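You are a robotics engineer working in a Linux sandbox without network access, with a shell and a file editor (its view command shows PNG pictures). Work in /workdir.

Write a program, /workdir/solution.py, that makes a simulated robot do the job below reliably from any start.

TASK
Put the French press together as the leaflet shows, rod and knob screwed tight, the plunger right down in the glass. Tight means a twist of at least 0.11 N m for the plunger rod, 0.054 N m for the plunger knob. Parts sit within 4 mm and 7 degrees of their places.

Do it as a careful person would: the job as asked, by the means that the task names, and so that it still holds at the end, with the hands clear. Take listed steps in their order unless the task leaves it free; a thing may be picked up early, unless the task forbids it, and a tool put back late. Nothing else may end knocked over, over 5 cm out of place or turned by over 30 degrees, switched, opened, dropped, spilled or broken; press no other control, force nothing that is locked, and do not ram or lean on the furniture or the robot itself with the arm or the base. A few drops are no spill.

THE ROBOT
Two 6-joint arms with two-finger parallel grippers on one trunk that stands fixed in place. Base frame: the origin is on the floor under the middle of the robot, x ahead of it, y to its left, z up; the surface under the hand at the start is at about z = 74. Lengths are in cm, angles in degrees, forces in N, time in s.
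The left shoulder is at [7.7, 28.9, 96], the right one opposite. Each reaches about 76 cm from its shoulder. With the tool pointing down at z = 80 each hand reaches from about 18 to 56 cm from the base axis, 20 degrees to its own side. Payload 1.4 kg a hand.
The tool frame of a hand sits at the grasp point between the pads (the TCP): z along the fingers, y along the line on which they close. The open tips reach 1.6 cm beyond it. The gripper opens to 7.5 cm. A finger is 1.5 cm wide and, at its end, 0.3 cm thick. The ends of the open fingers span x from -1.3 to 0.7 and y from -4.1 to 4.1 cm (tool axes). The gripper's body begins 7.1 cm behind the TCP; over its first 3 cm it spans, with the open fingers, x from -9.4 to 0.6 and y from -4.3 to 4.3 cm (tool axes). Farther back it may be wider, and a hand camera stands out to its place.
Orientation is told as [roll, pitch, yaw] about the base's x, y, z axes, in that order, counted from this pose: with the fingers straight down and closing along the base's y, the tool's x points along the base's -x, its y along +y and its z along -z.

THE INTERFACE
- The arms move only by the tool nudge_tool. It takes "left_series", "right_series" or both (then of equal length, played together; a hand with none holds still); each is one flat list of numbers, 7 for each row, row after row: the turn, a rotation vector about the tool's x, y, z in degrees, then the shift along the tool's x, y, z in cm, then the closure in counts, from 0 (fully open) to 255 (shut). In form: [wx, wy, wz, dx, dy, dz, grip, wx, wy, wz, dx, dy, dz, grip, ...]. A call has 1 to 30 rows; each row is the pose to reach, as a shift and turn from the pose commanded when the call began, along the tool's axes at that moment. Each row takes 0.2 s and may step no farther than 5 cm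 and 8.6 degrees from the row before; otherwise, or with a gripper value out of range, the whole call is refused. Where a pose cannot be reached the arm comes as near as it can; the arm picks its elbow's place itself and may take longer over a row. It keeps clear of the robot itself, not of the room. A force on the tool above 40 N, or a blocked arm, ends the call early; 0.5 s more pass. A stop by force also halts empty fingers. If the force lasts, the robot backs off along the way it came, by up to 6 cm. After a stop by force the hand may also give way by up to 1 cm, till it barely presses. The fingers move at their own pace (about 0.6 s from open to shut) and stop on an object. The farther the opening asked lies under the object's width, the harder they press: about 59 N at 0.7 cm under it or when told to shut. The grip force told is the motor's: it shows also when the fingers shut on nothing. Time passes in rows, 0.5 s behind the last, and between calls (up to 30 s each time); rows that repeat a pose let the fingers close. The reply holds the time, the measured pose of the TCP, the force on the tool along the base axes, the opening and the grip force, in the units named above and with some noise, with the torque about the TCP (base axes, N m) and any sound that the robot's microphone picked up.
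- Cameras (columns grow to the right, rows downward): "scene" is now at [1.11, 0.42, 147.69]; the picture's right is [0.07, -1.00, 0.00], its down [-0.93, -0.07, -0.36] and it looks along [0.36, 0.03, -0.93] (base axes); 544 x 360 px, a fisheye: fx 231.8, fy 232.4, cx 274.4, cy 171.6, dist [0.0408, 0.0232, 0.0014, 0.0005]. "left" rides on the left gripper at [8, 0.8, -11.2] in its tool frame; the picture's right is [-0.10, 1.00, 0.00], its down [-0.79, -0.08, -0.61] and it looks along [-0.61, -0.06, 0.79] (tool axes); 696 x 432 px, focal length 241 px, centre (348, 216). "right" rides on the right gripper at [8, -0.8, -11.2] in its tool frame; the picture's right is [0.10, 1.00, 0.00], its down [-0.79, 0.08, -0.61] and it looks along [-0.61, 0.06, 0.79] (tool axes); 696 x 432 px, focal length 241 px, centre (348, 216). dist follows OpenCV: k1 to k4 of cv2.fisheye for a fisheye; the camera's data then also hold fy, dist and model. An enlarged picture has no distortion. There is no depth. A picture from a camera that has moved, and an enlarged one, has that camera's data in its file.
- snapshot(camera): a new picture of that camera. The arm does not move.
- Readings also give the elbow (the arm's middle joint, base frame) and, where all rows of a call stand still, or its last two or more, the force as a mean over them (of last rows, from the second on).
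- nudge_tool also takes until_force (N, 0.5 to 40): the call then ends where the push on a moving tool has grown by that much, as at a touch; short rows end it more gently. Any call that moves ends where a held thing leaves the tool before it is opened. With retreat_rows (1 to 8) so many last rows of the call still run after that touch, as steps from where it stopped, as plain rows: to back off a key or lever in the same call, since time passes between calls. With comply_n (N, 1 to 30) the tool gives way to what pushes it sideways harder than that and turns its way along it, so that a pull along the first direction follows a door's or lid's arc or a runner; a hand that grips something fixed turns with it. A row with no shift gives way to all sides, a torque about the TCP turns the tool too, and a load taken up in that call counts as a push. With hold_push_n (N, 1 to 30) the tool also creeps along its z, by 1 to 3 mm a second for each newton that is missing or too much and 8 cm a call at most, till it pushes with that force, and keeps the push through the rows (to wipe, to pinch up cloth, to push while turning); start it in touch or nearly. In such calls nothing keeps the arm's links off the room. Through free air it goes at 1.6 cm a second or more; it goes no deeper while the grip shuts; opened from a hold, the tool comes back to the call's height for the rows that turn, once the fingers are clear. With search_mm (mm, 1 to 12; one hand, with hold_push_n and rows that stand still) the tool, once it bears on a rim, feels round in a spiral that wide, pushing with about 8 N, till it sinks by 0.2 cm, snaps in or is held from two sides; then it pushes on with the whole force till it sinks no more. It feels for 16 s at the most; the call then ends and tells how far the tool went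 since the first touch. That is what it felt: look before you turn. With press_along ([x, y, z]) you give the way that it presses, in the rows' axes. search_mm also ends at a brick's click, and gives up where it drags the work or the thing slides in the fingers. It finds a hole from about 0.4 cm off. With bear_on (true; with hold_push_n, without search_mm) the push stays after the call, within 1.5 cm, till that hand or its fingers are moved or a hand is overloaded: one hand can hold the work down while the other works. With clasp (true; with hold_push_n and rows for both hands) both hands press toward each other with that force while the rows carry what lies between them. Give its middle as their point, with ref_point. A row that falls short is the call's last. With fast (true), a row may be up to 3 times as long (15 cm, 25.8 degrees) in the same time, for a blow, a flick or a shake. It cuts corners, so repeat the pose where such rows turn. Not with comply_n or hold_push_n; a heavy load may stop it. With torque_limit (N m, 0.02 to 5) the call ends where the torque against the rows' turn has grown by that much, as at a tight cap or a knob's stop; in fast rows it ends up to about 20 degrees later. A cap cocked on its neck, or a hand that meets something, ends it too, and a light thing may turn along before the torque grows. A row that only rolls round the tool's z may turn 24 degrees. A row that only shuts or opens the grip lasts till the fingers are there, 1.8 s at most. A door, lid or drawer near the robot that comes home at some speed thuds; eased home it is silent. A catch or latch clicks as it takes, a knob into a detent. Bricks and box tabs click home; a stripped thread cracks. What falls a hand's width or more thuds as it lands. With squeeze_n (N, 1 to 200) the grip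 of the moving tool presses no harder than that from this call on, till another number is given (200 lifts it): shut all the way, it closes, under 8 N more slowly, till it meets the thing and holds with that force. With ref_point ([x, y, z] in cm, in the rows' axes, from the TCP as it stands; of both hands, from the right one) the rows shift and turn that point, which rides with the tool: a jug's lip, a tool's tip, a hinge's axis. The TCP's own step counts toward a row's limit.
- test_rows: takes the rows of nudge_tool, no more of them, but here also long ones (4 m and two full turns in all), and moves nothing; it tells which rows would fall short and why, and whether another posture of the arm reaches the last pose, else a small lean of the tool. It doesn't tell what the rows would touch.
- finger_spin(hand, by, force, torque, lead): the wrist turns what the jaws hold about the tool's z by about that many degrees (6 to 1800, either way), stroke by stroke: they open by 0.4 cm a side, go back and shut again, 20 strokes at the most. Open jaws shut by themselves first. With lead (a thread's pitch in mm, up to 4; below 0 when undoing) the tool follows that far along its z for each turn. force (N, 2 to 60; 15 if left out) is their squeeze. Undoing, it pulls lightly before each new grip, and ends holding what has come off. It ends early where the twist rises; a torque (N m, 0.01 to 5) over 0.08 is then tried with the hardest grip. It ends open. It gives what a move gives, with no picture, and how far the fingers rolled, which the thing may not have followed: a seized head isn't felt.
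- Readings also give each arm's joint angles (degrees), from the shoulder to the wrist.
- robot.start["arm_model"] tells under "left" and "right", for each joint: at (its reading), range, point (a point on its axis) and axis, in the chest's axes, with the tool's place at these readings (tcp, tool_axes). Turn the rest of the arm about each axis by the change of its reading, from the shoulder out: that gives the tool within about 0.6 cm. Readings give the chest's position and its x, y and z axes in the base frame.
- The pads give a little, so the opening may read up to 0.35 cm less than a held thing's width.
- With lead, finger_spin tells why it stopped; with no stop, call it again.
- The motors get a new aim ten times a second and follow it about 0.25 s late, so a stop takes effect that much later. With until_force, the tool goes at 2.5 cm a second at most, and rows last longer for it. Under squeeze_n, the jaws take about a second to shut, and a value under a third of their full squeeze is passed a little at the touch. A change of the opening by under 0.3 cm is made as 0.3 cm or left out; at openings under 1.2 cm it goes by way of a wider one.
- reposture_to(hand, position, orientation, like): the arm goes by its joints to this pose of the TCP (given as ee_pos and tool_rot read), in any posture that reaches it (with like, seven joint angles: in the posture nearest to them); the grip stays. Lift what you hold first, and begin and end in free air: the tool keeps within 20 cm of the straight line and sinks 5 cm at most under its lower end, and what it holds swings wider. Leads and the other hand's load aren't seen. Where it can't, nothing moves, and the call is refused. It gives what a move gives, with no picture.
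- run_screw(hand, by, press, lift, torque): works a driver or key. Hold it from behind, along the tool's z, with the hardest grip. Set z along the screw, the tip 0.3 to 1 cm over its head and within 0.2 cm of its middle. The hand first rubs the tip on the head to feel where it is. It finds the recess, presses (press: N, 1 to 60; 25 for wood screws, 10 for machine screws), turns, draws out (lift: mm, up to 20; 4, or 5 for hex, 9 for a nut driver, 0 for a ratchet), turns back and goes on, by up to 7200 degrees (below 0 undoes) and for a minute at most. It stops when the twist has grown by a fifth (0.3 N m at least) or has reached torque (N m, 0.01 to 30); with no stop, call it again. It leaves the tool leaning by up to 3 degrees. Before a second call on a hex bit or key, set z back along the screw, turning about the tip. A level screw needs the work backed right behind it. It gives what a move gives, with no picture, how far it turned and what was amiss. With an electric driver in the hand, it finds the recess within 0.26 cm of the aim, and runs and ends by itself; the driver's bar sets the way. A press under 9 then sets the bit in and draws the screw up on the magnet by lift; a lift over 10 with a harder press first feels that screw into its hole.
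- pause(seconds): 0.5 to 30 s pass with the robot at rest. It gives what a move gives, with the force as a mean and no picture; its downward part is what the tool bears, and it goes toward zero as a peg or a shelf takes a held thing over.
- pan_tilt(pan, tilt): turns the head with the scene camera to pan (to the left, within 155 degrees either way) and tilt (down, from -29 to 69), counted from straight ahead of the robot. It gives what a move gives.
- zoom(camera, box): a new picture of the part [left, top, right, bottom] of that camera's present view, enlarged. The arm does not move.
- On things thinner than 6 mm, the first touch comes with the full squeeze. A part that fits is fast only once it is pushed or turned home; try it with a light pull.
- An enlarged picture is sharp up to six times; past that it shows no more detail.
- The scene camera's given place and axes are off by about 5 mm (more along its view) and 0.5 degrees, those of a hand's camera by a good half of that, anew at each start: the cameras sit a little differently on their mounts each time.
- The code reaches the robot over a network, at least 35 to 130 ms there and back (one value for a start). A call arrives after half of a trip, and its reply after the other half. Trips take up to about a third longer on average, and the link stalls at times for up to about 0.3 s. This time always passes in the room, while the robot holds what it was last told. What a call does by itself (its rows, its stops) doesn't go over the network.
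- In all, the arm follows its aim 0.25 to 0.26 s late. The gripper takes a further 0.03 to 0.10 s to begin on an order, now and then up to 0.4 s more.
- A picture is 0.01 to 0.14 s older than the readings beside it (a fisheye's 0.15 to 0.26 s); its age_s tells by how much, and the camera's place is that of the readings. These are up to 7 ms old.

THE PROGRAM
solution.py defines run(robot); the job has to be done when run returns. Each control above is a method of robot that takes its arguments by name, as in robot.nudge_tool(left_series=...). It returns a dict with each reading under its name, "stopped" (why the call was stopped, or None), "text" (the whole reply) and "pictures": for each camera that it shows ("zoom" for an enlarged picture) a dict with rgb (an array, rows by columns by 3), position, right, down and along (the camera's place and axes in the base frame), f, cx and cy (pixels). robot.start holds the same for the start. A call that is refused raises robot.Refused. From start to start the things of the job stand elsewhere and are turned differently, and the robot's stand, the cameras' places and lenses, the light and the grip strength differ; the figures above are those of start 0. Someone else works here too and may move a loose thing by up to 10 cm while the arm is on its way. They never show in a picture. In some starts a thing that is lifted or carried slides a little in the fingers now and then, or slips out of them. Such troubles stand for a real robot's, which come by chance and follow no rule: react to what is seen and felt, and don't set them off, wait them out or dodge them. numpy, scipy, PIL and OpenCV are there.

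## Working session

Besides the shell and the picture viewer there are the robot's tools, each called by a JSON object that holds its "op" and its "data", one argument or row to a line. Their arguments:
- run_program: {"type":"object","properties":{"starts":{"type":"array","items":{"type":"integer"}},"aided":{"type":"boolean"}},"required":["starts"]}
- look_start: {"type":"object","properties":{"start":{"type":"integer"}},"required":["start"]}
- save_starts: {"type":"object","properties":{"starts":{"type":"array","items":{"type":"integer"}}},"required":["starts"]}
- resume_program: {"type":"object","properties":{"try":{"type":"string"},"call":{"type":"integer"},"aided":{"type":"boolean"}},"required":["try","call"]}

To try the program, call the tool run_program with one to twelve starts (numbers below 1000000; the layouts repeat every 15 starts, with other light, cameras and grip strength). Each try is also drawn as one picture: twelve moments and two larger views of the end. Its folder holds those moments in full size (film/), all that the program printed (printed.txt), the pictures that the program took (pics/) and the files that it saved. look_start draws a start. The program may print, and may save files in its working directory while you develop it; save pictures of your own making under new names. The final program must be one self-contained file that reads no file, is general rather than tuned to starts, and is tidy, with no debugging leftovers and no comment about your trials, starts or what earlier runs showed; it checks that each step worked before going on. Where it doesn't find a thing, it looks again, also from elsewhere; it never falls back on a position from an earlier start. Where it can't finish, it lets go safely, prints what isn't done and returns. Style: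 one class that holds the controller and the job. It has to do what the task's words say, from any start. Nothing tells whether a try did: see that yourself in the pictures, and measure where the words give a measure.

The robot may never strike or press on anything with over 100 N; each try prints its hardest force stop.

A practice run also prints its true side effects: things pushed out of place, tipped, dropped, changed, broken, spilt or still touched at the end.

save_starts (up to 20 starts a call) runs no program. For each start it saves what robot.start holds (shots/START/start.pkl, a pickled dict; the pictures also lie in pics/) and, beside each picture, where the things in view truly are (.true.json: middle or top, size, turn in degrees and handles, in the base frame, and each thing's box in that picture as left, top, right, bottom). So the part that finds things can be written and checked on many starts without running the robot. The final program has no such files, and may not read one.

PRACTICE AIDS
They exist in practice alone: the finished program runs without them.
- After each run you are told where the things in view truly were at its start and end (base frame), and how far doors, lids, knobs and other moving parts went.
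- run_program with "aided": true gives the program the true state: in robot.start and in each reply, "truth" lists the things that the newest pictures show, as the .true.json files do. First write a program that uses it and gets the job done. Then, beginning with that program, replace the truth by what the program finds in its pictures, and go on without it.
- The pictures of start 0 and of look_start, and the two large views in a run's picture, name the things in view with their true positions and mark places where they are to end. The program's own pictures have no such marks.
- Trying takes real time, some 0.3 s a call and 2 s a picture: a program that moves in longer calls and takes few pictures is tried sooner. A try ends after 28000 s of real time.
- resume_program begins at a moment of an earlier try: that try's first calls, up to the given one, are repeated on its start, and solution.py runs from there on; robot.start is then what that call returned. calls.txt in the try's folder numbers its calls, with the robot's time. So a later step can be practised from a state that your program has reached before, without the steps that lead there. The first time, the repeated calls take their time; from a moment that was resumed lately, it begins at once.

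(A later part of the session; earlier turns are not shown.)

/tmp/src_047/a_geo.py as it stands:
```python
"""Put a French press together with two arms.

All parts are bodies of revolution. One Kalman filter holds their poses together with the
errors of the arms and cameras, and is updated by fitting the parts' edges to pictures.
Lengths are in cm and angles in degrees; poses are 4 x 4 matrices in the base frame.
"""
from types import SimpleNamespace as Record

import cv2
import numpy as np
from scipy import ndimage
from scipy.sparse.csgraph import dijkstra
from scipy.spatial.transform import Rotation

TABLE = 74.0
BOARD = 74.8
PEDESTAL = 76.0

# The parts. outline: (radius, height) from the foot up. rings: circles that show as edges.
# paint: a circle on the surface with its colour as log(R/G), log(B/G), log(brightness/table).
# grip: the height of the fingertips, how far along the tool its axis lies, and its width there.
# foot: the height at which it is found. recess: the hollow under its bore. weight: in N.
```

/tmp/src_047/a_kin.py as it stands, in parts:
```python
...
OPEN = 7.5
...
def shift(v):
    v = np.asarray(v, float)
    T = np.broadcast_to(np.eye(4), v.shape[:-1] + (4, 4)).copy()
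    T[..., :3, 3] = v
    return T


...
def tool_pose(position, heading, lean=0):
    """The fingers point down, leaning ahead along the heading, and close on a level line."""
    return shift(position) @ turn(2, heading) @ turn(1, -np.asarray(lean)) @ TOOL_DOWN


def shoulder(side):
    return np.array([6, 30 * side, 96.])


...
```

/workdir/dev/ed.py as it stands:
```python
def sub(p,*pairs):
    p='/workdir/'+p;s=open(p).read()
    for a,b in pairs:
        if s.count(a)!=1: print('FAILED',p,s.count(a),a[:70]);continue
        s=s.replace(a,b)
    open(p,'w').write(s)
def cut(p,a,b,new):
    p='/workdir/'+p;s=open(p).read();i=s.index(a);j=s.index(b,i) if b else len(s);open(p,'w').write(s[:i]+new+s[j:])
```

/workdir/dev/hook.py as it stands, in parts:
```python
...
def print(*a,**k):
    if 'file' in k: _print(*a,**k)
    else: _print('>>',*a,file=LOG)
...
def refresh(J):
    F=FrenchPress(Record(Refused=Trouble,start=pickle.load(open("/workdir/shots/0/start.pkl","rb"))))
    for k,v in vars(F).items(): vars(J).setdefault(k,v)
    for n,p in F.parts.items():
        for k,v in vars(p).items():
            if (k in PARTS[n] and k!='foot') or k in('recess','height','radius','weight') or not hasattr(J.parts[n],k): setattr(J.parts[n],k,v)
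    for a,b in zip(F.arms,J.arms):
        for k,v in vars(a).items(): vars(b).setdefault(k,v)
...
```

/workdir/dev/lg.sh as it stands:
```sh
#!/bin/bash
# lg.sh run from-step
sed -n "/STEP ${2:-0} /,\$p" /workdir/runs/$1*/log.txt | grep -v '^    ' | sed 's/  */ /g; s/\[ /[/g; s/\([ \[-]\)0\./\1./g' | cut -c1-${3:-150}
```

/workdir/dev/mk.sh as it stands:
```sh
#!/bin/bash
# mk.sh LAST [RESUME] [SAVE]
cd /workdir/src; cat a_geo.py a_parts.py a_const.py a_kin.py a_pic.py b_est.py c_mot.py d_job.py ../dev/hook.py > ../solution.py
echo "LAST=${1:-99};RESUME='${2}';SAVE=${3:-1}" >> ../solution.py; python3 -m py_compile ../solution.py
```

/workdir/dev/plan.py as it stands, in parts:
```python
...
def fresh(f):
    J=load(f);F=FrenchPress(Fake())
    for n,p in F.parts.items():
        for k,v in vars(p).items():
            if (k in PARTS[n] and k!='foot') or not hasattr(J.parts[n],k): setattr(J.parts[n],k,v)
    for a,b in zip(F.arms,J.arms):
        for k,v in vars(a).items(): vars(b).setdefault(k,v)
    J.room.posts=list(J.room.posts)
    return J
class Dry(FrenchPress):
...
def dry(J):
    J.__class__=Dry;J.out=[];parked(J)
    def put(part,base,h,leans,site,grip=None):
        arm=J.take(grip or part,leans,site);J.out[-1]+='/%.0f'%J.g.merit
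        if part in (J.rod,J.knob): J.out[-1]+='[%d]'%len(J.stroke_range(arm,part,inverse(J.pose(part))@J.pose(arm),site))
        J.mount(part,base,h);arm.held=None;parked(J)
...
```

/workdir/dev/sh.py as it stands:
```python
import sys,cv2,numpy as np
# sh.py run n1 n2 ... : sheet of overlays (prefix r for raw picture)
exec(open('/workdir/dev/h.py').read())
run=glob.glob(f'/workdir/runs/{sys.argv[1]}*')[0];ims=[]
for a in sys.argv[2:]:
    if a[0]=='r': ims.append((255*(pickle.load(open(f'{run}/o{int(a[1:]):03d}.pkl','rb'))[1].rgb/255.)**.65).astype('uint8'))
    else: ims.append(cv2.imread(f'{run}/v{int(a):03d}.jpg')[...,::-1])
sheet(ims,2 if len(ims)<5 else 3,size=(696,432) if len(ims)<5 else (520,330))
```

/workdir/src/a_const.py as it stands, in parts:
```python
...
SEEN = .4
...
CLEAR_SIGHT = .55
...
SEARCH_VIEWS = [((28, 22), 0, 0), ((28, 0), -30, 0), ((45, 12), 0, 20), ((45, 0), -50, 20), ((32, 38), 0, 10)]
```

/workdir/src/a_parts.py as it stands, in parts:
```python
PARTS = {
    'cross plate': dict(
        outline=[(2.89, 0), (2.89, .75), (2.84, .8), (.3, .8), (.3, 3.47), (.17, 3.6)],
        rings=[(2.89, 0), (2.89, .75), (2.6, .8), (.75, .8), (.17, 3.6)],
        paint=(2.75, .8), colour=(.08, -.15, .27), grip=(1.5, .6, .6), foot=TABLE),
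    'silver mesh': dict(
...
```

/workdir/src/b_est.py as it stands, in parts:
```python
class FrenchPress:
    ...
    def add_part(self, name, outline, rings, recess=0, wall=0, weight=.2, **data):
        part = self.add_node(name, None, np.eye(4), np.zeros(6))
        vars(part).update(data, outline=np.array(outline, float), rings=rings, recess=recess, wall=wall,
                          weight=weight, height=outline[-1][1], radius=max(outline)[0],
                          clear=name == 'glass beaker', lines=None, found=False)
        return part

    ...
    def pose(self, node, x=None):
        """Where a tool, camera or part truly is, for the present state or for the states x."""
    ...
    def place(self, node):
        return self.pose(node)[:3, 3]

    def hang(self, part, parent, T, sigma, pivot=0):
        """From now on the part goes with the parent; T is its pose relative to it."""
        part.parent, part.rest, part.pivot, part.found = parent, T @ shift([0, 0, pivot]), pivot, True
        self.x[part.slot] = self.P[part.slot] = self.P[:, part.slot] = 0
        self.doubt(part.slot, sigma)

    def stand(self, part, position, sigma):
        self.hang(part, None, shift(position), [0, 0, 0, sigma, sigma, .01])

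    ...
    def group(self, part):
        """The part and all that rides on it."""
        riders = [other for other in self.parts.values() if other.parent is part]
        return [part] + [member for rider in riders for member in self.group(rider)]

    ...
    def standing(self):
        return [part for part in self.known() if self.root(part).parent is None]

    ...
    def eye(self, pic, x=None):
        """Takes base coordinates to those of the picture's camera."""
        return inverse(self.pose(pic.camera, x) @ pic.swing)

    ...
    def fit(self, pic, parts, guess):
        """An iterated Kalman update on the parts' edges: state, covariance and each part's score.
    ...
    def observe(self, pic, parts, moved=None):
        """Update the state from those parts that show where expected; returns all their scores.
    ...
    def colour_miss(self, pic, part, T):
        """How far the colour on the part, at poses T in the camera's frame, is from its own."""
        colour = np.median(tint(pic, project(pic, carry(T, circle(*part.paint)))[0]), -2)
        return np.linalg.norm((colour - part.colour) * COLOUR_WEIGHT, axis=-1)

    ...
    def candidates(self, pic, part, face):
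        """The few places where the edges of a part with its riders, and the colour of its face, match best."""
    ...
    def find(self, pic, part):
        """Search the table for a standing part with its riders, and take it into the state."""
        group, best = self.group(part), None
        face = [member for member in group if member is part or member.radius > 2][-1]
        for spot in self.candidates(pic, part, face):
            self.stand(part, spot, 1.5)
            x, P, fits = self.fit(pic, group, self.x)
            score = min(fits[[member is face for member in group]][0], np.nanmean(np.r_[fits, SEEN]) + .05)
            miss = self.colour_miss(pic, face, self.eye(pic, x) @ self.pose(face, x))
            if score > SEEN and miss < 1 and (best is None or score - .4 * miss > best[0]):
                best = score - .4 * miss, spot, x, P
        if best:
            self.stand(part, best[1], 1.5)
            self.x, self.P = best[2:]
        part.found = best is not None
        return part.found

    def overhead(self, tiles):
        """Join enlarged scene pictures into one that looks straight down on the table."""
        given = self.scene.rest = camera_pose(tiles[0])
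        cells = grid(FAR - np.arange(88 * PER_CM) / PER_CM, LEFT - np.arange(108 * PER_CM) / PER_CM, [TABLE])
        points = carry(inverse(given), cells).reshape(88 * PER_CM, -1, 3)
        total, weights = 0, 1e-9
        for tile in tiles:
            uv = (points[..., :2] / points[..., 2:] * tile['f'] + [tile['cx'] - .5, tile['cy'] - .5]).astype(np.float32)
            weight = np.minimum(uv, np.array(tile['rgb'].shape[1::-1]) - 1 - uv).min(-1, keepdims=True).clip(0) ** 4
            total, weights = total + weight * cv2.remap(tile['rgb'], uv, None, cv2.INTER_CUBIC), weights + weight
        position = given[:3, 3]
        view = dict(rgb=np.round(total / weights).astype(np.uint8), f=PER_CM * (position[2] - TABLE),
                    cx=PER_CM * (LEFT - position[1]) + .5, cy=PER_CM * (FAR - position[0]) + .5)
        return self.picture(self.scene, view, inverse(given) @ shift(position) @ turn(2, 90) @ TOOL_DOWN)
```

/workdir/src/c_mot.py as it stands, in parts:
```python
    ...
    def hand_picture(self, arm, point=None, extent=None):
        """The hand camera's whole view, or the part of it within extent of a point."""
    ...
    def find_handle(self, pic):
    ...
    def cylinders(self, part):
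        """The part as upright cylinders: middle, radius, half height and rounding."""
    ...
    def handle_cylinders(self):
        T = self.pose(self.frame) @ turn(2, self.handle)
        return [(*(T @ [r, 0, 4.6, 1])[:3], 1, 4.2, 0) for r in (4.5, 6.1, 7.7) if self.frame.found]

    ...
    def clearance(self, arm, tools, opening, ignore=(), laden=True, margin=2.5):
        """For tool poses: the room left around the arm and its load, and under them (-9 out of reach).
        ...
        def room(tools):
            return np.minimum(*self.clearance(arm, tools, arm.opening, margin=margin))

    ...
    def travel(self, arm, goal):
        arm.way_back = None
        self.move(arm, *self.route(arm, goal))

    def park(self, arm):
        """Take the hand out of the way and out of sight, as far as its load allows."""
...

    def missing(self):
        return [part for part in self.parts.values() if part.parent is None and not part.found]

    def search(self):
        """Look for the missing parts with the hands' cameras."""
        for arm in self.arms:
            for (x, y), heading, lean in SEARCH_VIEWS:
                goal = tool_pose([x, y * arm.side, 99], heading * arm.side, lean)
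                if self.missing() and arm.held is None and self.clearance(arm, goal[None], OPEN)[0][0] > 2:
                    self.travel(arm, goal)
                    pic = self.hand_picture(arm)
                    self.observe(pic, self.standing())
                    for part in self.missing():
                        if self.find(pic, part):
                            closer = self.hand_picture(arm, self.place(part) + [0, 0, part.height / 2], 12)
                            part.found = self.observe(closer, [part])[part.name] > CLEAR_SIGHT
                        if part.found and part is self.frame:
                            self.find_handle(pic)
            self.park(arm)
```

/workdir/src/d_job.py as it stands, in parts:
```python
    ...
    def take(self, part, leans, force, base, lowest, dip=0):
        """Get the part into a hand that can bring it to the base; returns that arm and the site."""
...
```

```bash
cd /workdir; python3 - <<'E'
exec(open('/workdir/dev/ed.py').read())
cut('src/b_est.py',"        group, best = self.group(part), None\n        face","    def overhead(",'''        group, best = self.group(part), Record(merit=0)
        face = [member for member in group if member is part or member.radius > 2][-1]
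        for spot in self.candidates(pic, part, face):
            self.stand(part, spot, 1.5)
            x, P, fits = self.fit(pic, group, self.x)
            score = min(fits[[member is face for member in group]][0], np.nanmean(np.r_[fits, SEEN]) + .05)
            merit = score - .4 * self.colour_miss(pic, face, self.eye(pic, x) @ self.pose(face, x))
            if merit > best.merit:
                best = Record(merit=merit, spot=spot, x=x, P=P)
        if best.merit > SEEN:
            self.stand(part, best.spot, 1.5)
            self.x, self.P = best.x, best.P
        part.found, part.sure = best.merit > SEEN, best.merit > CLEAR_SIGHT and pic.camera is self.scene

''')
sub('src/b_est.py',("lines=None, found=False)","lines=None, found=False, sure=False)"),
("        part.parent, part.rest, part.pivot, part.found = parent, T @ shift([0, 0, pivot]), pivot, True\n",
 "        part.parent, part.rest, part.pivot = parent, T @ shift([0, 0, pivot]), pivot\n        part.found = part.sure = True\n"))
cut('src/c_mot.py',"    def missing(self):",None,'''    def missing(self):
        return [part for part in self.parts.values() if part.parent is None and not (part.found and part.sure)]

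    def search(self):
        """Look for missing and doubtful parts with the hands' cameras, until each has shown from two places."""
        for arm in self.arms:
            for (x, y), heading, lean in SEARCH_VIEWS:
                goal = tool_pose([x, y * arm.side, 99], heading * arm.side, lean)
                if self.missing() and arm.held is None and self.clearance(arm, goal[None], OPEN)[0][0] > 2:
                    self.travel(arm, goal)
                    self.search_picture(self.hand_picture(arm))
            self.park(arm)

    def search_picture(self, pic):
        scores = self.observe(pic, self.standing())
        for part in self.missing():
            score = np.fmax.reduce([scores.get(member.name, 0) for member in self.group(part)])
            part.sure = score > CLEAR_SIGHT
            if score <= CLEAR_SIGHT:
                self.find(pic, part)
            if part.found and part is self.frame:
                self.find_handle(pic)
''')
sub('dev/plan.py',("""    def put(part,base,h,leans,site,grip=None):
        arm=J.take(grip or part,leans,site);""","""    def put(part,base,h,leans,site,grip=None):
        arm,site=J.take(grip or part,leans,30,base,site.rises[0]+base.height,site.dip);"""),
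("            if (k in PARTS[n] and k!='foot') or not hasattr(J.parts[n],k): setattr(J.parts[n],k,v)","            if (k in PARTS[n] and k!='foot') or not hasattr(J.parts[n],k): setattr(J.parts[n],k,v if k!='sure' else True)"))
sub('dev/hook.py',("or not hasattr(J.parts[n],k): setattr(J.parts[n],k,v)","or not hasattr(J.parts[n],k): setattr(J.parts[n],k,v if k!='sure' else True)"))
E
cat > dev/f5.py <<'E'
# co-worker moves: is there a plan?
__name__='x';exec(open('/workdir/dev/plan.py').read())
import random
rng=np.random.default_rng(int(sys.argv[1]));files=sorted(glob.glob('runs/04[57]_start*/s01.pkl'))+glob.glob('runs/042_start[123]/s01.pkl')
for k in range(int(sys.argv[2])):
    f=files[rng.integers(len(files))];J=fresh(f);p=[J.cross,J.guard,J.lid,J.bush,J.knob,J.glass,J.frame][rng.integers(7)]
    for _ in range(500):
        a=rng.uniform(0,6.283);q=J.place(p)+rng.uniform(5,10)*np.array([np.cos(a),np.sin(a),0])
        sol=np.array([s for o in J.standing() if o is not p for s in J.cylinders(o)]+J.handle_cylinders()*(p is not J.frame))
        gap=min((np.hypot(*(sol[:,:2]-q[:2]).T)-sol[:,3]).min(),J.room.free[int(q[0]),int(q[1])+60])-p.radius
        if 1<gap<3 and min(np.linalg.norm((q-shoulder(s))[:2]) for s in(1,-1))<62: break
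    else: continue
    J.stand(p,q,.1);t=time.time();print(f.split('/')[1][4:],p.name,q[:2].round(),'%.1f'%gap,dry(J),'%.0fs'%(time.time()-t),flush=True)
E
(timeout 400 python3 dev/f5.py 1 12 > /tmp/f3a.txt 2>&1 &); timeout 400 python3 dev/f5.py 2 12; sleep 5; cat /tmp/f3a.txt
```

```text
start2 splash guard [47. -9.] 1.7 cro:l0 ->(35,-2) sil:l24/5 spa:l24/6 gol:l0/7 spi:l0/7 rod:l48/6[22] turn:r202 turn:l82 gua:r8/7 lid:r48/4 bus:r8/8 kno:l16/8[18] turn:r158 bea:r40 ->(36,20) kno:l32/8 bea:r72/8 8s
start7 splash guard [ 66. -20.] 2.5 cro:l32 ->(35,-2) sil:l0/7 spa:l0/7 gol:l0/7 spi:l0/8 rod:l16/9[20] turn:r202 turn:l82 gua:r48/4 lid:r16/7 bus:r8/7 kno:r16/9[20] turn:r158 bea:r40 ->(36,-27) kno:r32/8 bea:r72/8 7s
start7 guide bush [ 40. -34.] 1.3 cro:l32 ->(35,-2) sil:l0/7 spa:l0/7 gol:l0/7 spi:l0/8 rod:l16/9[20] turn:r202 turn:l82 gua:r48/5 lid:r16/7 bus:r8/8 kno:r16/9[20] turn:r158 bea:r40 ->(36,-27) kno:r32/8 bea:r72/8 8s
start6 guide bush [ 66. -20.] 1.0 cro:r0 ->(35,-2) sil:l0/6 spa:l0/7 gol:l0/7 spi:l0/7 rod:l24/8[22] turn:r202 turn:l60 gua:l32/6 lid:r24/7 bus:r48/3 kno:r16/9[21] turn:r158 bea:r48 ->(36,-26) kno:r32/8 bea:l72/8 7s
start5 plunger knob [31.  4.] 1.7 cro:l0 ->(32,-2) sil:l0/6 spa:l24/6 gol:l0/7 spi:l0/8 rod:l40/7[23] turn:l202 turn:l68 gua:r24/6 lid:r16/7 bus:l0/4 kno:l32/6[21] turn:l158 kno:r56/7 bea:r72/8 3s
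start8 glass beaker [ 36. -15.] 2.3 cro:l0 ->(31,2) sil:l0/7 spa:l0/7 gol:l0/7 spi:l0/7 rod:l16/9[28] turn:l202 turn:l38 gua:r16/5 lid:r16/7 bus:l0/4 kno:l32/5[23] turn:l202 kno:r40/8 bea:r72/8 4s
start9 cross plate [51.  1.] 1.1 cro:l16 ->(35,-6) sil:l0/7 spa:l8/6 gol:l0/7 spi:l0/7 rod:l24/8[19] turn:r202 turn:l75 gua:r8/7 lid:r8/7 bus:r0/6 kno:r32/7[22] turn:r180 bea:r40 ->(28,10) kno:l32/8 bea:r72/9 7s
start12 glass beaker [ 48. -22.] 2.1 cro:l0 ->(31,2) sil:l0/7 spa:l16/6 gol:l0/8 spi:l0/7 rod:l32/7[24] turn:l202 turn:l60 gua:r16/7 lid:l0/5 bus:r16/7 kno:r16/8[18] turn:l202 bea:r0 ->(29,-33) kno:r40/8 bea:l72/9 8s
start14 guide bush [ 65. -20.] 1.2 cro:l0 ->(35,3) sil:l0/7 spa:l0/7 gol:l0/7 spi:l0/7 rod:l16/9[26] turn:l202 turn:r60 gua:r16/7 lid:l8/8 bus:r48/2 kno:r16/8[13] turn:l188 bea:r24 ->(31,-38) kno:r32/8 bea:l72/9 8s
start3 splash guard [ 30. -29.] 2.7 cro:r24 ->(28,-2) sil:l0/6 spa:l0/6 gol:l0/7 spi:l0/7 rod:l32/7[24] turn:l202 turn:l60 gua:r8/8 lid:r8/8 bus:r0/7 kno:l16/9[24] turn:r202 kno:r48/7 bea:r72/9 4s
start10 guide bush [ 56. -15.] 2.7 cro:r0 ->(32,-1) sil:l0/7 spa:l0/7 gol:l0/7 spi:l0/8 rod:l16/8[25] turn:l202 turn:r52 gua:r8/8 lid:r8/7 bus:r0/5 kno:l16/6[22] turn:r188 kno:r48/7 bea:r72/9 4s
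start12 cross plate [40. 22.] 2.9 cro:l0 ->(31,2) sil:l0/7 spa:l16/6 gol:l0/8 spi:l0/7 rod:l32/7[24] turn:l202 turn:l60 gua:r16/7 lid:l0/5 bus:r16/7 kno:r16/8[18] turn:l202 kno:r56/7 bea:r72/8 4s
start10 guide bush [ 63. -23.] 2.2 cro:r0 ->(32,-1) sil:l0/7 spa:l0/7 gol:l0/7 spi:l0/8 rod:l16/8[25] turn:l202 turn:r52 gua:r8/8 lid:r8/7 bus:r40/5 kno:l16/6[22] turn:r188 kno:r48/7 bea:r72/9 4s
start2 press frame [ 51. -30.] 1.5 cro:l0 ->(35,-2) sil:l24/5 spa:l24/6 gol:l0/7 spi:l0/7 rod:l48/6[22] turn:r202 turn:l82 gua:r16/7 lid:r48/5 bus:r8/8 kno:l16/8[18] turn:r158 bea:r40 ->(36,20) kno:l32/8 bea:r72/8 7s
start2 copper lid [ 60. -22.] 2.7 cro:l0 ->(35,-2) sil:l24/5 spa:l24/6 gol:l0/7 spi:l0/7 rod:l48/6[22] turn:r202 turn:l82 gua:r16/7 lid:r24/5 bus:r8/8 kno:l16/8[18] turn:r158 bea:r40 ->(36,20) kno:l32/8 bea:r72/8 8s
start2 copper lid [ 65. -29.] 2.4 cro:l0 ->(35,-2) sil:l24/5 spa:l24/6 gol:l0/7 spi:l0/7 rod:l48/6[22] turn:r202 turn:l82 gua:r16/7 lid:r48/2 bus:r8/8 kno:l16/8[18] turn:r158 bea:r40 ->(36,20) kno:l32/8 bea:r72/8 8s
start1 press frame [55. 10.] 1.5 cro:r32 ->(36,1) sil:l0/7 spa:l0/7 gol:l0/8 spi:l0/8 rod:l16/9[25] turn:l202 turn:l75 gua:r24/7 lid:l16/7 bus:r16/7 kno:r24/8[16] turn:l165 kno:l56/7 bea:r72/9 3s
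start7 copper lid [ 33. -40.] 1.8 cro:l32 ->(35,-2) sil:l0/7 spa:l0/7 gol:l0/7 spi:l0/8 rod:l16/9[20] turn:r202 turn:l82 gua:r48/5 lid:r16/7 bus:r8/7 kno:r16/9[20] turn:r158 bea:r40 ->(36,-27) kno:r32/8 bea:r72/8 8s
start5 copper lid [ 32. -24.] 1.8 cro:l0 ->(33,1) sil:l24/6 spa:l24/5 gol:l0/7 spi:l0/8 rod:l40/7[23] turn:l202 turn:l68 gua:r24/6 lid:r16/7 bus:l8/6 kno:r16/7[15] turn:l180 kno:r56/7 bea:r72/8 3s
start12 guide bush [ 44. -16.] 1.0 cro:l0 ->(31,2) sil:l0/7 spa:l16/6 gol:l0/8 spi:l0/7 rod:l32/7[24] turn:l202 turn:l60 gua:r16/7 lid:l0/5 bus:r0/5 kno:r16/8[18] turn:l202 kno:r56/7 bea:r72/8 3s
start13 glass beaker [53. -7.] 2.2 cro:r0 ->(31,-5) sil:l0/7 spa:l0/7 gol:l0/7 spi:l0/7 rod:l24/8[22] turn:r202 turn:l68 gua:r8/8 lid:r8/7 bus:r8/8 kno:l16/8[20] turn:r202 bea:r24 ->(31,12) kno:l32/8 bea:l72/8 8s
start4 splash guard [ 49. -14.] 2.7 cro:l48 ->(35,2) sil:l0/7 spa:l0/7 gol:l0/8 spi:l0/8 rod:l24/8[25] turn:l202 turn:r68 gua:r24/7 lid:r24/7 bus:l8/8 kno:r24/8[15] turn:l195 kno:r48/7 bea:r78/8 4s
start11 cross plate [57. -5.] 2.0 cro:l40 ->(36,-1) sil:l0/7 spa:l0/6 gol:l0/7 spi:l0/7 rod:l32/7[22] turn:r202 turn:l75 gua:r16/7 lid:r48/5 bus:r0/7 kno:l16/6[17] turn:r150 kno:r40/8 bea:r72/8 3s
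start11 copper lid [ 65. -27.] 1.1 cro:l40 ->(36,-1) sil:l0/7 spa:l0/6 gol:l0/7 spi:l0/7 rod:l32/7[22] turn:r202 turn:l75 gua:r16/7 lid:r32/6 bus:r0/7 kno:l16/6[17] turn:r150 kno:r40/8 bea:r72/8 3s
```

```bash
cd /workdir; dev/mk.sh 99 /workdir/runs/047_start10/s11.pkl
```

```text
(no output)
```

{"op": "resume_program", "data": {
  "try": "047_start10",
  "call": 455,
  "aided": true
}}

```text
start 10: the program ran to its end; ended at 2233 s after 490 calls; force stops 0; side effects: none; picture: runs/048_start10/film.png
truly, at the start (base frame, cm): press frame middle [55.7, -9.3, 78.4], turned -7.0 degrees; glass beaker middle [49.9, -40.1, 80.1], turned -23.0 degrees; cross plate middle [51.4, -27.3, 75.8], turned -152.0 degrees; silver mesh middle [45.0, 16.2, 76.2], turned -99.0 degrees; red spacer middle [43.6, 7.3, 76.2], turned -99.0 degrees; gold mesh middle [36.1, 17.7, 76.2], turned -99.0 degrees; spiral plate middle [34.7, 8.8, 76.3], turned -99.0 degrees; splash guard middle [40.5, -16.3, 75.2], turned -141.0 degrees; copper lid middle [26.3, -36.9, 75.3], turned 20.0 degrees; guide bush middle [57.6, -20.6, 74.4], turned -33.0 degrees; plunger rod middle [50.7, 10.8, 83.1], turned 171.0 degrees; plunger knob middle [37.7, -5.0, 75.5], turned -50.0 degrees; price sign middle [28.0, -57.0, 77.0], turned -86.0 degrees; drying board middle [42.3, 12.1, 75.3], turned -99.0 degrees; slate middle [44.0, -56.0, 74.7], turned -90.0 degrees
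truly, at the end (base frame, cm): press frame middle [55.1, -9.0, 78.4], turned 0.0 degrees; glass beaker middle [52.7, -9.1, 80.5], turned 11.0 degrees; cross plate middle [52.7, -9.1, 76.6], turned 144.0 degrees; silver mesh middle [52.7, -9.0, 75.8], turned 39.0 degrees; red spacer middle [52.7, -9.1, 76.2], turned 172.0 degrees; spiral plate middle [52.7, -9.1, 77.1], turned 103.0 degrees; splash guard middle [52.7, -9.1, 86.6], turned 148.0 degrees; copper lid middle [52.7, -9.1, 88.2], turned 45.0 degrees; guide bush middle [52.7, -9.0, 90.0], turned -92.0 degrees; plunger rod middle [52.7, -9.1, 85.7], turned 106.0 degrees; plunger knob middle [52.7, -9.1, 94.7], turned -44.0 degrees; price sign middle [28.0, -57.0, 77.0], turned -86.0 degrees; slate middle [44.0, -56.0, 74.7], turned -90.0 degrees; drying board middle [42.3, 12.1, 75.3], turned -99.0 degrees
```

```bash
cd /workdir; cat dev/sum.py; python3 dev/sum.py 048; grep -v '^  o[0-9]' runs/048_start10/log.txt | cut -c1-170 | head -70
```

```text
import sys,glob,re
# sum.py RUN : compact summary of each start of a run
for d in sorted(glob.glob(f'/workdir/runs/{sys.argv[1]}*'),key=lambda d:int(d.split('start')[1])):
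    L=open(d+'/log.txt').read();out=[];notes=[]
    for blk in L.split('STEP ')[1:]:
        i=blk.split()[0];t=''
        for m in re.finditer(r'pick (\w)\w+ .*? lean (\d+)',blk): t+=m[1]+m[2]
        n=blk.count('LOWER');t+='x%d'%n if n>1 else ''
        n=blk.count('STROKE');t+='s%d'%n if n>2 else ''
        if t: out.append(f'{i}:{t}')
        for l in blk.splitlines():
            if l.startswith('>>') or re.match(r'  c\d',l) or 'Error' in l or l.startswith('  settle') and max(abs(float(x)) for x in re.findall(r'-?\d*\.\d*',l))>.35: notes.append(f'   {i} '+re.sub(' +',' ',l.replace('Trying again: ',''))[:110])
    e=[int(float(x)) for x in re.findall(r'rel \[([\d.]*)',L)];print(d.split('/')[-1],' '.join(out),'rod',[(e[7]-x+180)%360-180 for x in e[8:9]+e[13:14]],'t',re.findall(r'STEP.* t (.*)',L)[-1]);print('\n'.join(notes[:int(sys.argv[2]) if len(sys.argv)>2 else 12]))
048_start10 11:r24r0 12:l16 13:s14 15:r48x13 16:r72 rod [] t 2217.6
   11 >> Trouble: the guide bush is not where it was.
   11 >> Trouble: the guide bush has slipped.
   15 >> Trouble: the cross plate does not go onto the glass beaker.
   16  settle [ 0.01 -0.03 -0.36] 1
STEP 11 call 455 t 1063.5
 pick right guide bush lean 24 q [10. 54. 77. 24. 91.  2.]
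>> Trouble: the guide bush is not where it was.
 RECOVER call 460 0
 found [('cro', array([33.,  0.])), ('bus', array([ 51., -15.])), ('kno', array([37., -5.])), ('gla', array([ 49., -41.])), ('fra', array([53., -9.]))] missing []
 pick right guide bush lean 0 q [ 13.  56.  73.  50.  90. 103.]
>> Trouble: the guide bush has slipped.
 RECOVER call 488 0
 found [('cro', array([33.,  0.])), ('kno', array([37., -5.])), ('gla', array([ 49., -41.])), ('fra', array([53., -9.]))] missing []
  LOWER [0. 0.] [ 0.07  0.02 -0.92]
  SINK 5.9 of 6.0 [-2.  -1.5 -0.6]
  err rod[-0.26 -0.16 -0.  ] gua[-0.26 -0.16 -0.16] lid[-0.26 -0.06 -0.08] bus[-0.36 -0.06  0.08] [('lid', [79.2, 82.1]), ('bus', [82.0, 82.9])] rel [351.0, 113.0]
STEP 12 call 526 t 1203.1
 pick left plunger knob lean 16 q [ 48.  51.  81.  33.  85. -19.]
  width 2.5 54.6
  LOWER [0 0] [ 0.01 -0.01 -0.12]
  STROKE l 15 4 False [-0.32  0.26  0.05] h 2.55
  PULL True [2.43 2.64 2.64]
  STROKE l 142.5 4 False [ 0.99  0.3  -0.01] h 2.55
  err gua[-0.32 -0.14 -0.15] lid[-0.42 -0.14 -0.06] bus[-0.42 -0.14 -0.03] kno[-0.33 -0.15  0.18] [('bus', [82.0, 82.9]), ('kno', [92.9, 95.9])] rel [351.0, 66.0]
STEP 13 call 582 t 1323.9
  STROKE l 172.5 8 False [ 0.15  0.15 -0.05] h 16.53
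  STROKE l 172.5 8 False [-0.4   0.87 -0.07] h 16.49
  STROKE l 172.5 8 False [ 0.03  0.32 -0.08] h 16.47
  STROKE l 172.5 8 False [ 0.19  0.24 -0.03] h 16.44
  STROKE l 172.5 8 False [ 0.1   0.24 -0.04] h 16.40
  STROKE l 172.5 8 False [ 0.06  0.21 -0.06] h 16.37
  STROKE l 172.5 8 False [ 0.01  0.36 -0.04] h 16.33
  STROKE l 172.5 8 False [ 0.13  0.25 -0.05] h 16.30
  STROKE l 172.5 8 False [-0.52  0.82 -0.05] h 16.26
  STROKE l 172.5 8 False [ 0.01  0.1  -0.07] h 16.20
  STROKE l 172.5 8 False [-0.03  0.24 -0.05] h 16.15
  STROKE l 172.5 8 True [ 0.08  0.1  -0.07] h 16.09
  STROKE l 45 26 True [-0.11  0.01 -0.04] h 16.04
  STROKE l 45 26 True [ 0.03 -0.19  0.02] h 16.03
  err gua[-0.47 -0.13 -0.15] lid[-0.37 -0.13  0.05] bus[-0.37 -0.13  0.07] kno[-0.47 -0.13  0.01] [('bus', [82.0, 82.9]), ('kno', [92.4, 95.4])] rel [320.0, 211.0]
STEP 14 call 727 t 1713.1
  err gua[-0.47 -0.13 -0.15] lid[-0.37 -0.13  0.05] bus[-0.37 -0.13  0.07] kno[-0.47 -0.13  0.01] [('bus', [82.0, 82.9]), ('kno', [92.4, 95.4])] rel [320.0, 211.0]
STEP 15 call 727 t 1713.1
 pick right plunger knob lean 48 q [ 50.  -2. 125.   9.  88.  -2.]
  width 2.57 54.7
  settle [ 0.   -0.07 -0.2 ] 4
  LOWER [0.2 0. ] [ 1.81 -0.24  0.74]
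  LOWER [0.2 0. ] [ 1.6  -0.29  0.53]
  LOWER [0.4 0. ] [ 1.3  -0.23  0.53]
  LOWER [0. 0.] [ 1.48 -0.24  0.54]
  LOWER [0.2 0.2] [ 0.99 -0.15  0.62]
  LOWER [ 0.2 -0.2] [ 1.22 -0.3   0.59]
  LOWER [0.58 0.  ] [ 1.05 -0.06  0.59]
  LOWER [-0.18  0.  ] [ 2.03 -0.22  0.48]
  settle [ 0.04 -0.04  0.27] 4
  LOWER [0.42 0.28] [0.98 0.15 0.57]
  LOWER [-0.02  0.28] [1.74 0.08 0.52]
  LOWER [-0.02 -0.28] [ 1.31 -0.45  0.5 ]
  LOWER [ 0.42 -0.28] [ 1.07 -0.35  0.53]
>> Trouble: the cross plate does not go onto the glass beaker.
 RECOVER call 853 0
 found [('gla', array([ 48., -40.])), ('fra', array([53., -9.]))] missing []
  LOWER [0.2 0. ] [ 0.21  0.01 -0.58]
  SINK 9.4 of 10.5 [ 0.1  0.5 -2. ]
  SINK 0.9 of 1.9 [ 1.   0.1 -0.8]
  SINK 0.7 of 1.8 [ 1.9 -0.4 -0.9]
  err kno[-0.02 -0.5   0.06] gua[-0.02 -0.6   0.  ] lid[-0.02 -0.5   0.  ] bus[-0.02 -0.5   0.  ] [('lid', [86.5, 89.2]), ('bus', [89.2, 90.1])] rel [322.0, 210.0]
STEP 16 call 895 t 2120.6
 pick right glass beaker lean 72 q [-10.  27. 148. -67. 102.   4.]
  settle [ 0.01 -0.03 -0.36] 1
  width 6.53 32.8
  LOWER [0.2 0. ] [-0.07  0.13 -0.62]
  SINK 5.9 of 7.2 [ 1.1  0.5 -2.9]
  SINK 1.3 of 1.4 [ 0.9 -0.4 -3.1]
```

```bash
cd /workdir; dev/lg.sh 048 15 210 | head -64; dev/lg.sh 048 11 160 | sed -n 8,24p
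```

```text
STEP 15 call 727 t 1713.1
 pick right plunger knob lean 48 q [50. -2. 125. 9. 88. -2.]
 o231 c732 r f240 rod70 kno74 fra76 | .3 .28
 o232 c735 r f240 rod73 kno70 fra75 | .1 .05
 o233 c740 r f240 fra78 | .1 .06 load [-.05 .04 -. ] E[2.39 .3 -.05]
 o234 c740 r f240 rod65 lid62 bus77 kno65 | .1 .01 load [.15 -.54 .17] E[2.51 -.21 .12]
 width 2.57 54.7
 o235 c743 r f240 | .0 .00 load [. . .] E[-.15 .27 -. ]
 o236 c743 r f240 rod68 lid72 bus80 kno64 | .0 .00 load [-.14 -.31 -.01] E[-.27 -.02 -.02]
 o237 c748 s f1131 cro81 sil80 red82 gol80 spi76 rod76 gua64 lid66 bus80 kno91 gla65 | .7 .36 load [.29 -.12 .32] E[-.16 -. .17]
 o238 c748 r f641 rod70 lid56 bus85 | .0 .01 load [-.03 -.05 .28] E[-.22 -.05 .45]
 o239 c755 l f962 cro72 sil77 red72 gol79 spi76 rod81 gua74 lid55 bus71 gla59 | .3 .08 load [.17 .32 -.41] E[-.22 .16 .13]
 o240 c755 s f1138 cro80 sil80 red82 gol80 spi77 rod80 gua65 lid67 bus78 kno78 gla63 | .3 .25 load [.17 -.25 -.04] E[-.04 -.08 .1 ]
 o241 c755 r f637 rod69 lid54 bus81 | .2 .12 load [-. . .] E[-.04 -.08 .1 ]
 settle [. -.07 -.2 ] 4
 o242 c762 l f962 cro73 sil74 red74 gol80 spi75 rod68 gua74 lid56 bus73 gla49 | .1 .03 load [.16 .03 .06] E[-.03 .14 .13]
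 o243 c762 s f1135 cro80 sil81 red80 gol79 spi76 rod78 gua67 lid66 bus81 kno86 gla64 | .0 .00 load [-.1 -.13 .08] E[-.15 .02 .22]
 o244 c762 r f646 rod64 lid58 bus85 | .2 .10 load [-.04 .03 .06] E[-.18 .06 .28]
 LOWER [.2 . ] [1.81 -.24 .74]
 o245 c771 l f962 cro75 sil75 red75 gol81 spi76 rod69 gua73 lid58 bus72 gla50 | .0 .02 load [.1 .38 -.06] E[-.4 .61 .27]
 o246 c771 s f1131 cro79 sil82 red82 gol78 spi78 rod79 gua70 lid67 bus79 kno87 gla51 | .6 .41 load [.07 -.54 -.1 ] E[-.33 .07 .17]
 o247 c771 r f649 rod68 lid57 bus85 | .1 .06 load [-.02 .02 .03] E[-.35 .09 .2 ]
 o248 c776 l f962 cro74 sil74 red76 gol80 spi77 rod78 gua75 lid58 bus70 gla51 | .0 .02 load [.31 .21 -.03] E[-.14 .28 .18]
 o249 c776 s f1138 cro80 sil81 red81 gol79 spi78 rod78 gua59 lid67 bus80 kno84 gla49 | .3 .29 load [-.11 -.28 -.12] E[-.24 . .05]
 o250 c776 r f662 rod64 lid57 bus85 | .1 .04 load [-.01 .01 .02] E[-.26 .02 .07]
 o251 c781 l f962 cro72 sil75 red75 gol79 spi75 rod75 gua70 lid58 bus72 gla49 | .0 .02 load [.28 .21 .08] E[-.13 .31 .23]
 o252 c781 s f1135 cro78 sil81 red80 gol80 spi76 rod77 gua65 lid66 bus80 kno85 gla50 | .4 .31 load [-.15 -.3 -.13] E[-.27 .02 .09]
 o253 c781 r f664 rod62 lid56 bus86 | .1 .03 load [-.01 .01 .01] E[-.28 .02 .11]
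 LOWER [.2 . ] [1.6 -.29 .53]
 LOWER [.4 . ] [1.3 -.23 .53]
 LOWER [. .] [1.48 -.24 .54]
 o254 c794 l f962 cro80 sil76 red72 gol79 spi75 rod73 gua70 lid57 bus69 gla53 | .0 .02 load [.46 .41 .12] E[-.31 .66 .25]
 o255 c794 s f1131 cro79 sil81 red81 gol79 spi76 rod78 gua65 lid66 bus82 kno91 gla37 | .1 .09 load [-.32 -.28 .16] E[-.65 .4 .4 ]
 o256 c794 r f670 rod62 lid66 bus83 | .0 .02 load [.74 .12 -.33] E[.05 .51 .08]
 o257 c800 l f962 cro74 sil75 red74 gol80 spi75 rod78 gua72 lid55 bus70 gla55 | .0 .02 load [-.17 .13 .2 ] E[-.31 .69 .26]
 o258 c800 s f1132 cro79 sil81 red82 gol78 spi75 rod75 gua63 lid66 bus81 kno88 gla32 | .2 .07 load [-.44 -.25 .25] E[-.77 .45 .51]
 o259 c800 r f698 rod66 lid65 bus81 | .1 .04 load [.94 .07 -.39] E[.14 .51 .12]
 o260 c806 l f962 cro77 sil74 red75 gol81 spi74 rod72 gua74 lid57 bus67 gla55 | .0 .02 load [-.26 .05 .04] E[-.34 .6 .2 ]
 o261 c806 s f1134 cro80 sil80 red82 gol79 spi78 rod75 gua65 lid65 bus81 kno87 gla32 | .6 .43 load [-.3 -.35 -.04] E[-.63 .25 .15]
 o262 c806 r f709 rod66 lid65 bus80 | .9 .14 load [-.03 .02 .05] E[-.67 .27 .2 ]
 o263 c811 l f962 cro74 sil73 red77 gol80 spi77 rod82 gua73 lid57 bus64 gla55 | .0 .01 load [.45 .2 -.01] E[-.32 .66 .24]
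 o264 c811 s f1132 cro79 sil80 red81 gol79 spi76 rod79 gua64 lid67 bus81 kno85 gla33 | .2 .06 load [-.45 -.24 .25] E[-.79 .43 .49]
 o265 c811 r f709 rod71 lid69 bus81 | .2 .03 load [.73 .1 -.42] E[-.07 .52 .07]
 LOWER [.2 .2] [.99 -.15 .62]
 LOWER [.2 -.2] [1.22 -.3 .59]
 LOWER [.58 . ] [1.05 -.06 .59]
 LOWER [-.18 . ] [2.03 -.22 .48]
 o266 c827 l f962 cro76 sil75 red74 gol80 spi75 rod71 gua77 lid57 bus68 gla58 | .0 .00 load [.41 .02 .16] E[-.54 .89 .19]
 o267 c827 s f1127 cro79 sil81 red82 gol79 spi77 rod76 gua64 lid65 bus82 kno89 gla31 | .7 .55 load [-.22 -.52 -.1 ] E[-.75 .37 .09]
 o268 c827 r f725 rod66 lid70 bus81 | 1.0 .15 load [-.04 .03 .06] E[-.79 .4 .15]
 o269 c834 l f962 cro73 sil75 red76 gol79 spi75 rod76 gua75 lid57 bus68 gla58 | .0 .01 load [.42 .33 -.05] E[-.53 .77 .11]
 o270 c834 s f1134 cro79 sil81 red81 gol80 spi77 rod77 gua63 lid68 bus80 kno83 gla30 | .4 .08 load [-.47 -.29 .26] E[-1.02 .5 .38]
 o271 c834 r f734 rod67 lid72 bus81 | .3 .03 load [.71 .08 -.38] E[-.33 .57 -. ]
 o272 c838 l f962 cro72 sil75 red74 gol81 spi76 rod71 gua74 lid57 bus70 gla58 | .0 .00 load [-.01 .13 .12] E[-.48 .71 .14]
 o273 c838 s f1134 cro80 sil81 red84 gol79 spi78 rod78 gua63 lid66 bus80 kno86 gla27 | .5 .44 load [-.32 -.38 -.07] E[-.8 .33 .07]
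 o274 c838 r f751 rod70 lid70 bus81 | .5 .08 load [-.02 .02 .03] E[-.82 .35 .1 ]
 settle [.04 -.04 .27] 4
 o275 c845 l f962 cro74 sil76 red76 gol80 spi75 rod73 gua72 lid57 bus69 gla58 | .0 .01 load [.48 .27 -.02] E[-.44 .81 .11]
 o276 c845 s f1134 cro79 sil80 red82 gol80 spi78 rod78 gua60 lid65 bus81 kno85 gla29 | .5 .48 load [-.25 -.49 -.12] E[-.68 .33 -.01]
 o277 c845 r f747 rod70 lid73 bus81 | .3 .06 load [-.01 .01 .02] E[-.7 .34 .02]
 LOWER [.42 .28] [.98 .15 .57]
 LOWER [-.02 .28] [1.74 .08 .52]
 LOWER [-.02 -.28] [1.31 -.45 .5 ]
 LOWER [.42 -.28] [1.07 -.35 .53]
 o158 c470 s f748 cro57 sil73 red65 gol65 spi71 rod77 gua61 lid77 bus01 kno75 gla66 fra74 | .2 .03
 found [('cro', array([33., .])), ('bus', array([51., -15.])), ('kno', array([37., -5.])), ('gla', array([49., -41.])), ('fra', array([53., -9.]))] missing []
 pick right guide bush lean 0 q [13. 56. 73. 50. 90. 103.]
 o159 c474 r f240 fra77 | .4 .23
 o160 c475 s f1352 rod76 lid76 bus80 kno72 fra72 | .0 .00
 o161 c475 r f240 fra77 | .0 .01
 o162 c478 r f240 fra77 | .0 .02
 o163 c479 s f1352 rod77 lid76 kno72 fra74 | .0 .00
 o164 c479 r f240 fra76 | .0 .01
 o165 c484 r f240 fra78 | .0 .03 load [. .03 . ] E[2.35 -.4 .06]
 o166 c484 r f240 | .0 .00 load [. . .] E[2.35 -.4 .06]
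 o167 c488 l f717 | .0 .00 load [. . .] E[2.35 -.4 .06]
 o168 c488 s f1349 | .0 .00 load [. . .] E[2.35 -.4 .06]
 o169 c488 r f402 | .0 .00 load [. . .] E[2.35 -.4 .06]
>> Trouble: the guide bush has slipped.
 RECOVER call 488 0
 o170 c499 s f748 cro55 sil72 red63 gol73 spi71 rod80 gua63 lid76 kno76 gla67 fra74 | .0 .01 load [. -. -.] E[-.25 .21 .33]
```

```bash
cd /workdir; python3 dev/sh.py 048 242 243 244 256 159 162 163 166 169
```

```text
(no output)
```

View /tmp/a.png

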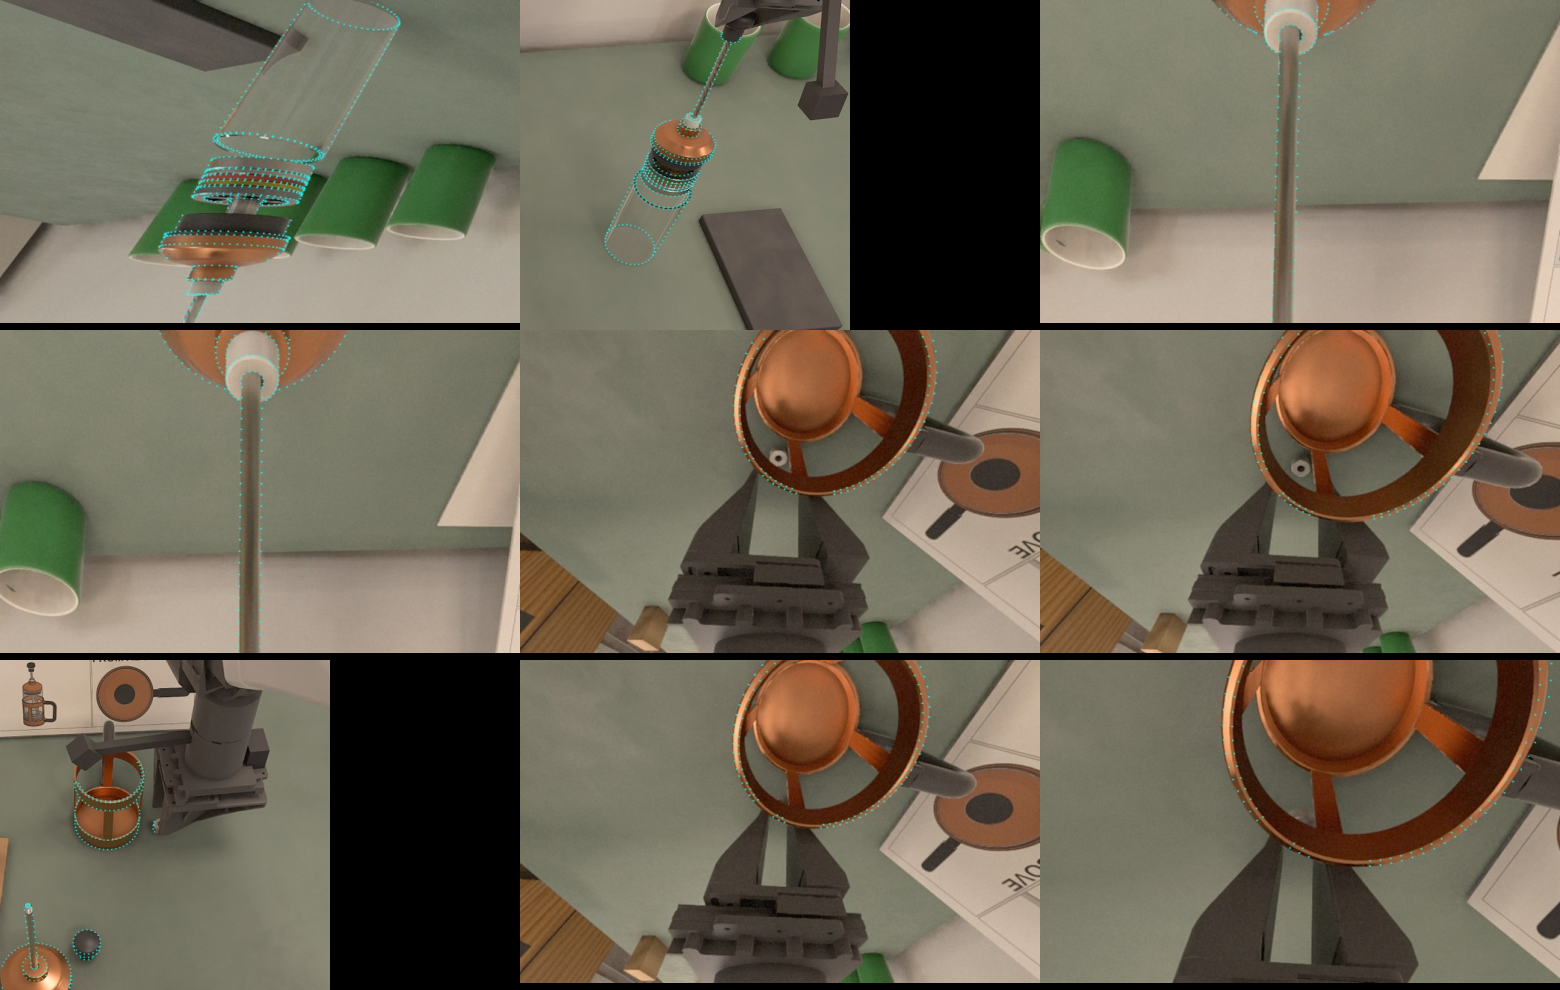

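```bash
cd /workdir; for d in runs/04[25678]_start*; do awk -v d=$d '/^STEP 15/{f=1} /^STEP 16/{f=0} f&&/pick/{p=$2" "$6" "$8" "$9" "$10" "$11} f&&/E\[/{e=substr($0,index($0,"E["))} f&&/LOWER/{n++; if(n<=2) print substr(d,6),p,e,$0} END{if(n>2)print "   n="n}' $d/log.txt | sed 's/  */ /g'; done; grep -E '^c(75[7-9]|76[0-9]) ' runs/048_start10/send.txt | cut -c1-200
```

```text
042_start1 left 56 [ 43. -3. 132. LOWER [0.2 0. ] [ 1.67 -1.13 1.02]
042_start1 left 56 [ 43. -3. 132. LOWER [0.2 0. ] [ 1.67 -1.13 1.16]
 n=25
042_start2 right 64 [ 41. -3. 139. LOWER [0.2 0. ] [ 1.38 -0.12 0.71]
042_start2 right 64 [ 41. -3. 139. LOWER [0.2 0. ] [-0. 0.08 -0.65]
042_start3 right 48 [ 47. -11. 133. LOWER [0.2 0. ] [1.52 0.34 0.62]
042_start3 right 48 [ 47. -11. 133. LOWER [0.2 0. ] [-0.12 0.01 -0.68]
045_start4 right 48 [ 48. 3. 120. LOWER [0.2 0. ] [-0.11 0.08 -0.9 ]
045_start5 right 56 [ 52. -2. 131. LOWER [0.2 0. ] [-0.11 -0.01 -0.77]
045_start8 right 32 [ 49. 12. 101. LOWER [0.2 0. ] [-0.09 -0.1 -0.71]
045_start9 left 32 [53. 25. 84. 39. LOWER [0.2 0. ] [-0.16 0.16 -0.83]
047_start11 right 40 [ 43. 6. 112. E[-0.06 0.01 0.02] LOWER [0.2 0. ] [-0.15 0.05 -0.7 ]
047_start12 right 56 [ 50. -5. 134. E[-0.33 0.05 0.41] LOWER [0.2 0. ] [1.6 0.03 0.88]
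047_start12 right 56 [ 50. -5. 134. E[-0.22 0. 0.34] LOWER [0.2 0. ] [ 0.17 0.15 -0.5 ]
047_start13 right 64 [ 40. -16. 149. E[-0.05 0.02 0.1 ] LOWER [0.2 0. ] [ 0.81 0.39 -0.08]
047_start13 right 64 [ 40. -16. 149. E[-0.09 -0.03 0.16] LOWER [0.2 0. ] [ 0.11 0.02 -0.9 ]
047_start14 right 64 [ 51. -4. 140. E[0.26 0.38 0.33] LOWER [0.2 0. ] [ 0.24 0.19 -0.36]
047_start14 right 64 [ 51. -4. 140. E[-0.54 0.08 0.56] LOWER [0.2 0. ] [1.43 0.7 0.92]
 n=40
048_start10 right 48 [ 50. -2. 125. E[-0.18 0.06 0.28] LOWER [0.2 0. ] [ 1.81 -0.24 0.74]
048_start10 right 48 [ 50. -2. 125. E[-0.28 0.02 0.11] LOWER [0.2 0. ] [ 1.6 -0.29 0.53]
 n=13
c757 r n10 dq [ 0.05 -0.4   0.21 -0.09  0.38  0.3 ] lag [ 0.03 -0.95  0.03 -1.98  0.25  0.02] F [ 0.9 -0.3 -2.1] z 107.43 w 2.57
c758 r n10 dq [ 0.05 -0.07  0.53 -0.48 -0.18 -0.  ] lag [-0.01 -0.87 -0.44 -1.62  0.34 -0.01] F [-1.5  0.7 -2.8] z 107.26 w 2.57
c759 r n10 dq [ 0.09 -0.1  -0.52  0.28  0.2   0.1 ] lag [-0.12 -0.72 -0.19 -1.7   0.16 -0.14] F [-0.6  0.1 -2.3] z 107.60 w 2.57
c763 r n22 dq [ 0.01 -3.64  9.18 -9.19 -0.3   0.1 ] lag [-0.14  0.12  0.74  0.08  0.5  -0.22] F [-0.8  0.6  0.7] z 106.71 w 2.57
c764 r n11 dq [ -0.19   5.41 -11.4   10.79  -0.1   -0.3 ] lag [-0.09 -0.79 -0.06 -1.82  0.32  0.08] F [-0.5  0.4 -2. ] z 107.27 w 2.57
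c765 r n10 dq [-0.15  0.82 -2.98  2.21 -0.02 -0.2 ] lag [ 0.01 -0.6  -0.76 -1.35  0.16  0.12] F [-1.4  0.2 -1.5] z 107.99 w 2.57
c766 r n10 dq [ 0.06  0.31 -0.59  0.1  -0.09  0.3 ] lag [ 0.01 -0.79 -0.55 -1.24  0.21 -0.07] F [-1.3  1.4 -3.6] z 108.08 w 2.57
c767 r n10 dq [ 0.13  0.06 -0.03  0.39  0.09 -0.1 ] lag [-0.11 -0.92 -0.5  -1.5   0.14 -0.03] F [-1.  -0.1 -2.7] z 107.97 w 2.57
c768 r n10 dq [-0.03 -0.05 -0.18 -0.11  0.11 -0.  ] lag [-0.14 -0.98 -0.27 -1.51 -0.   -0.03] F [-2.7  1.8 -3.3] z 108.14 w 2.57
```

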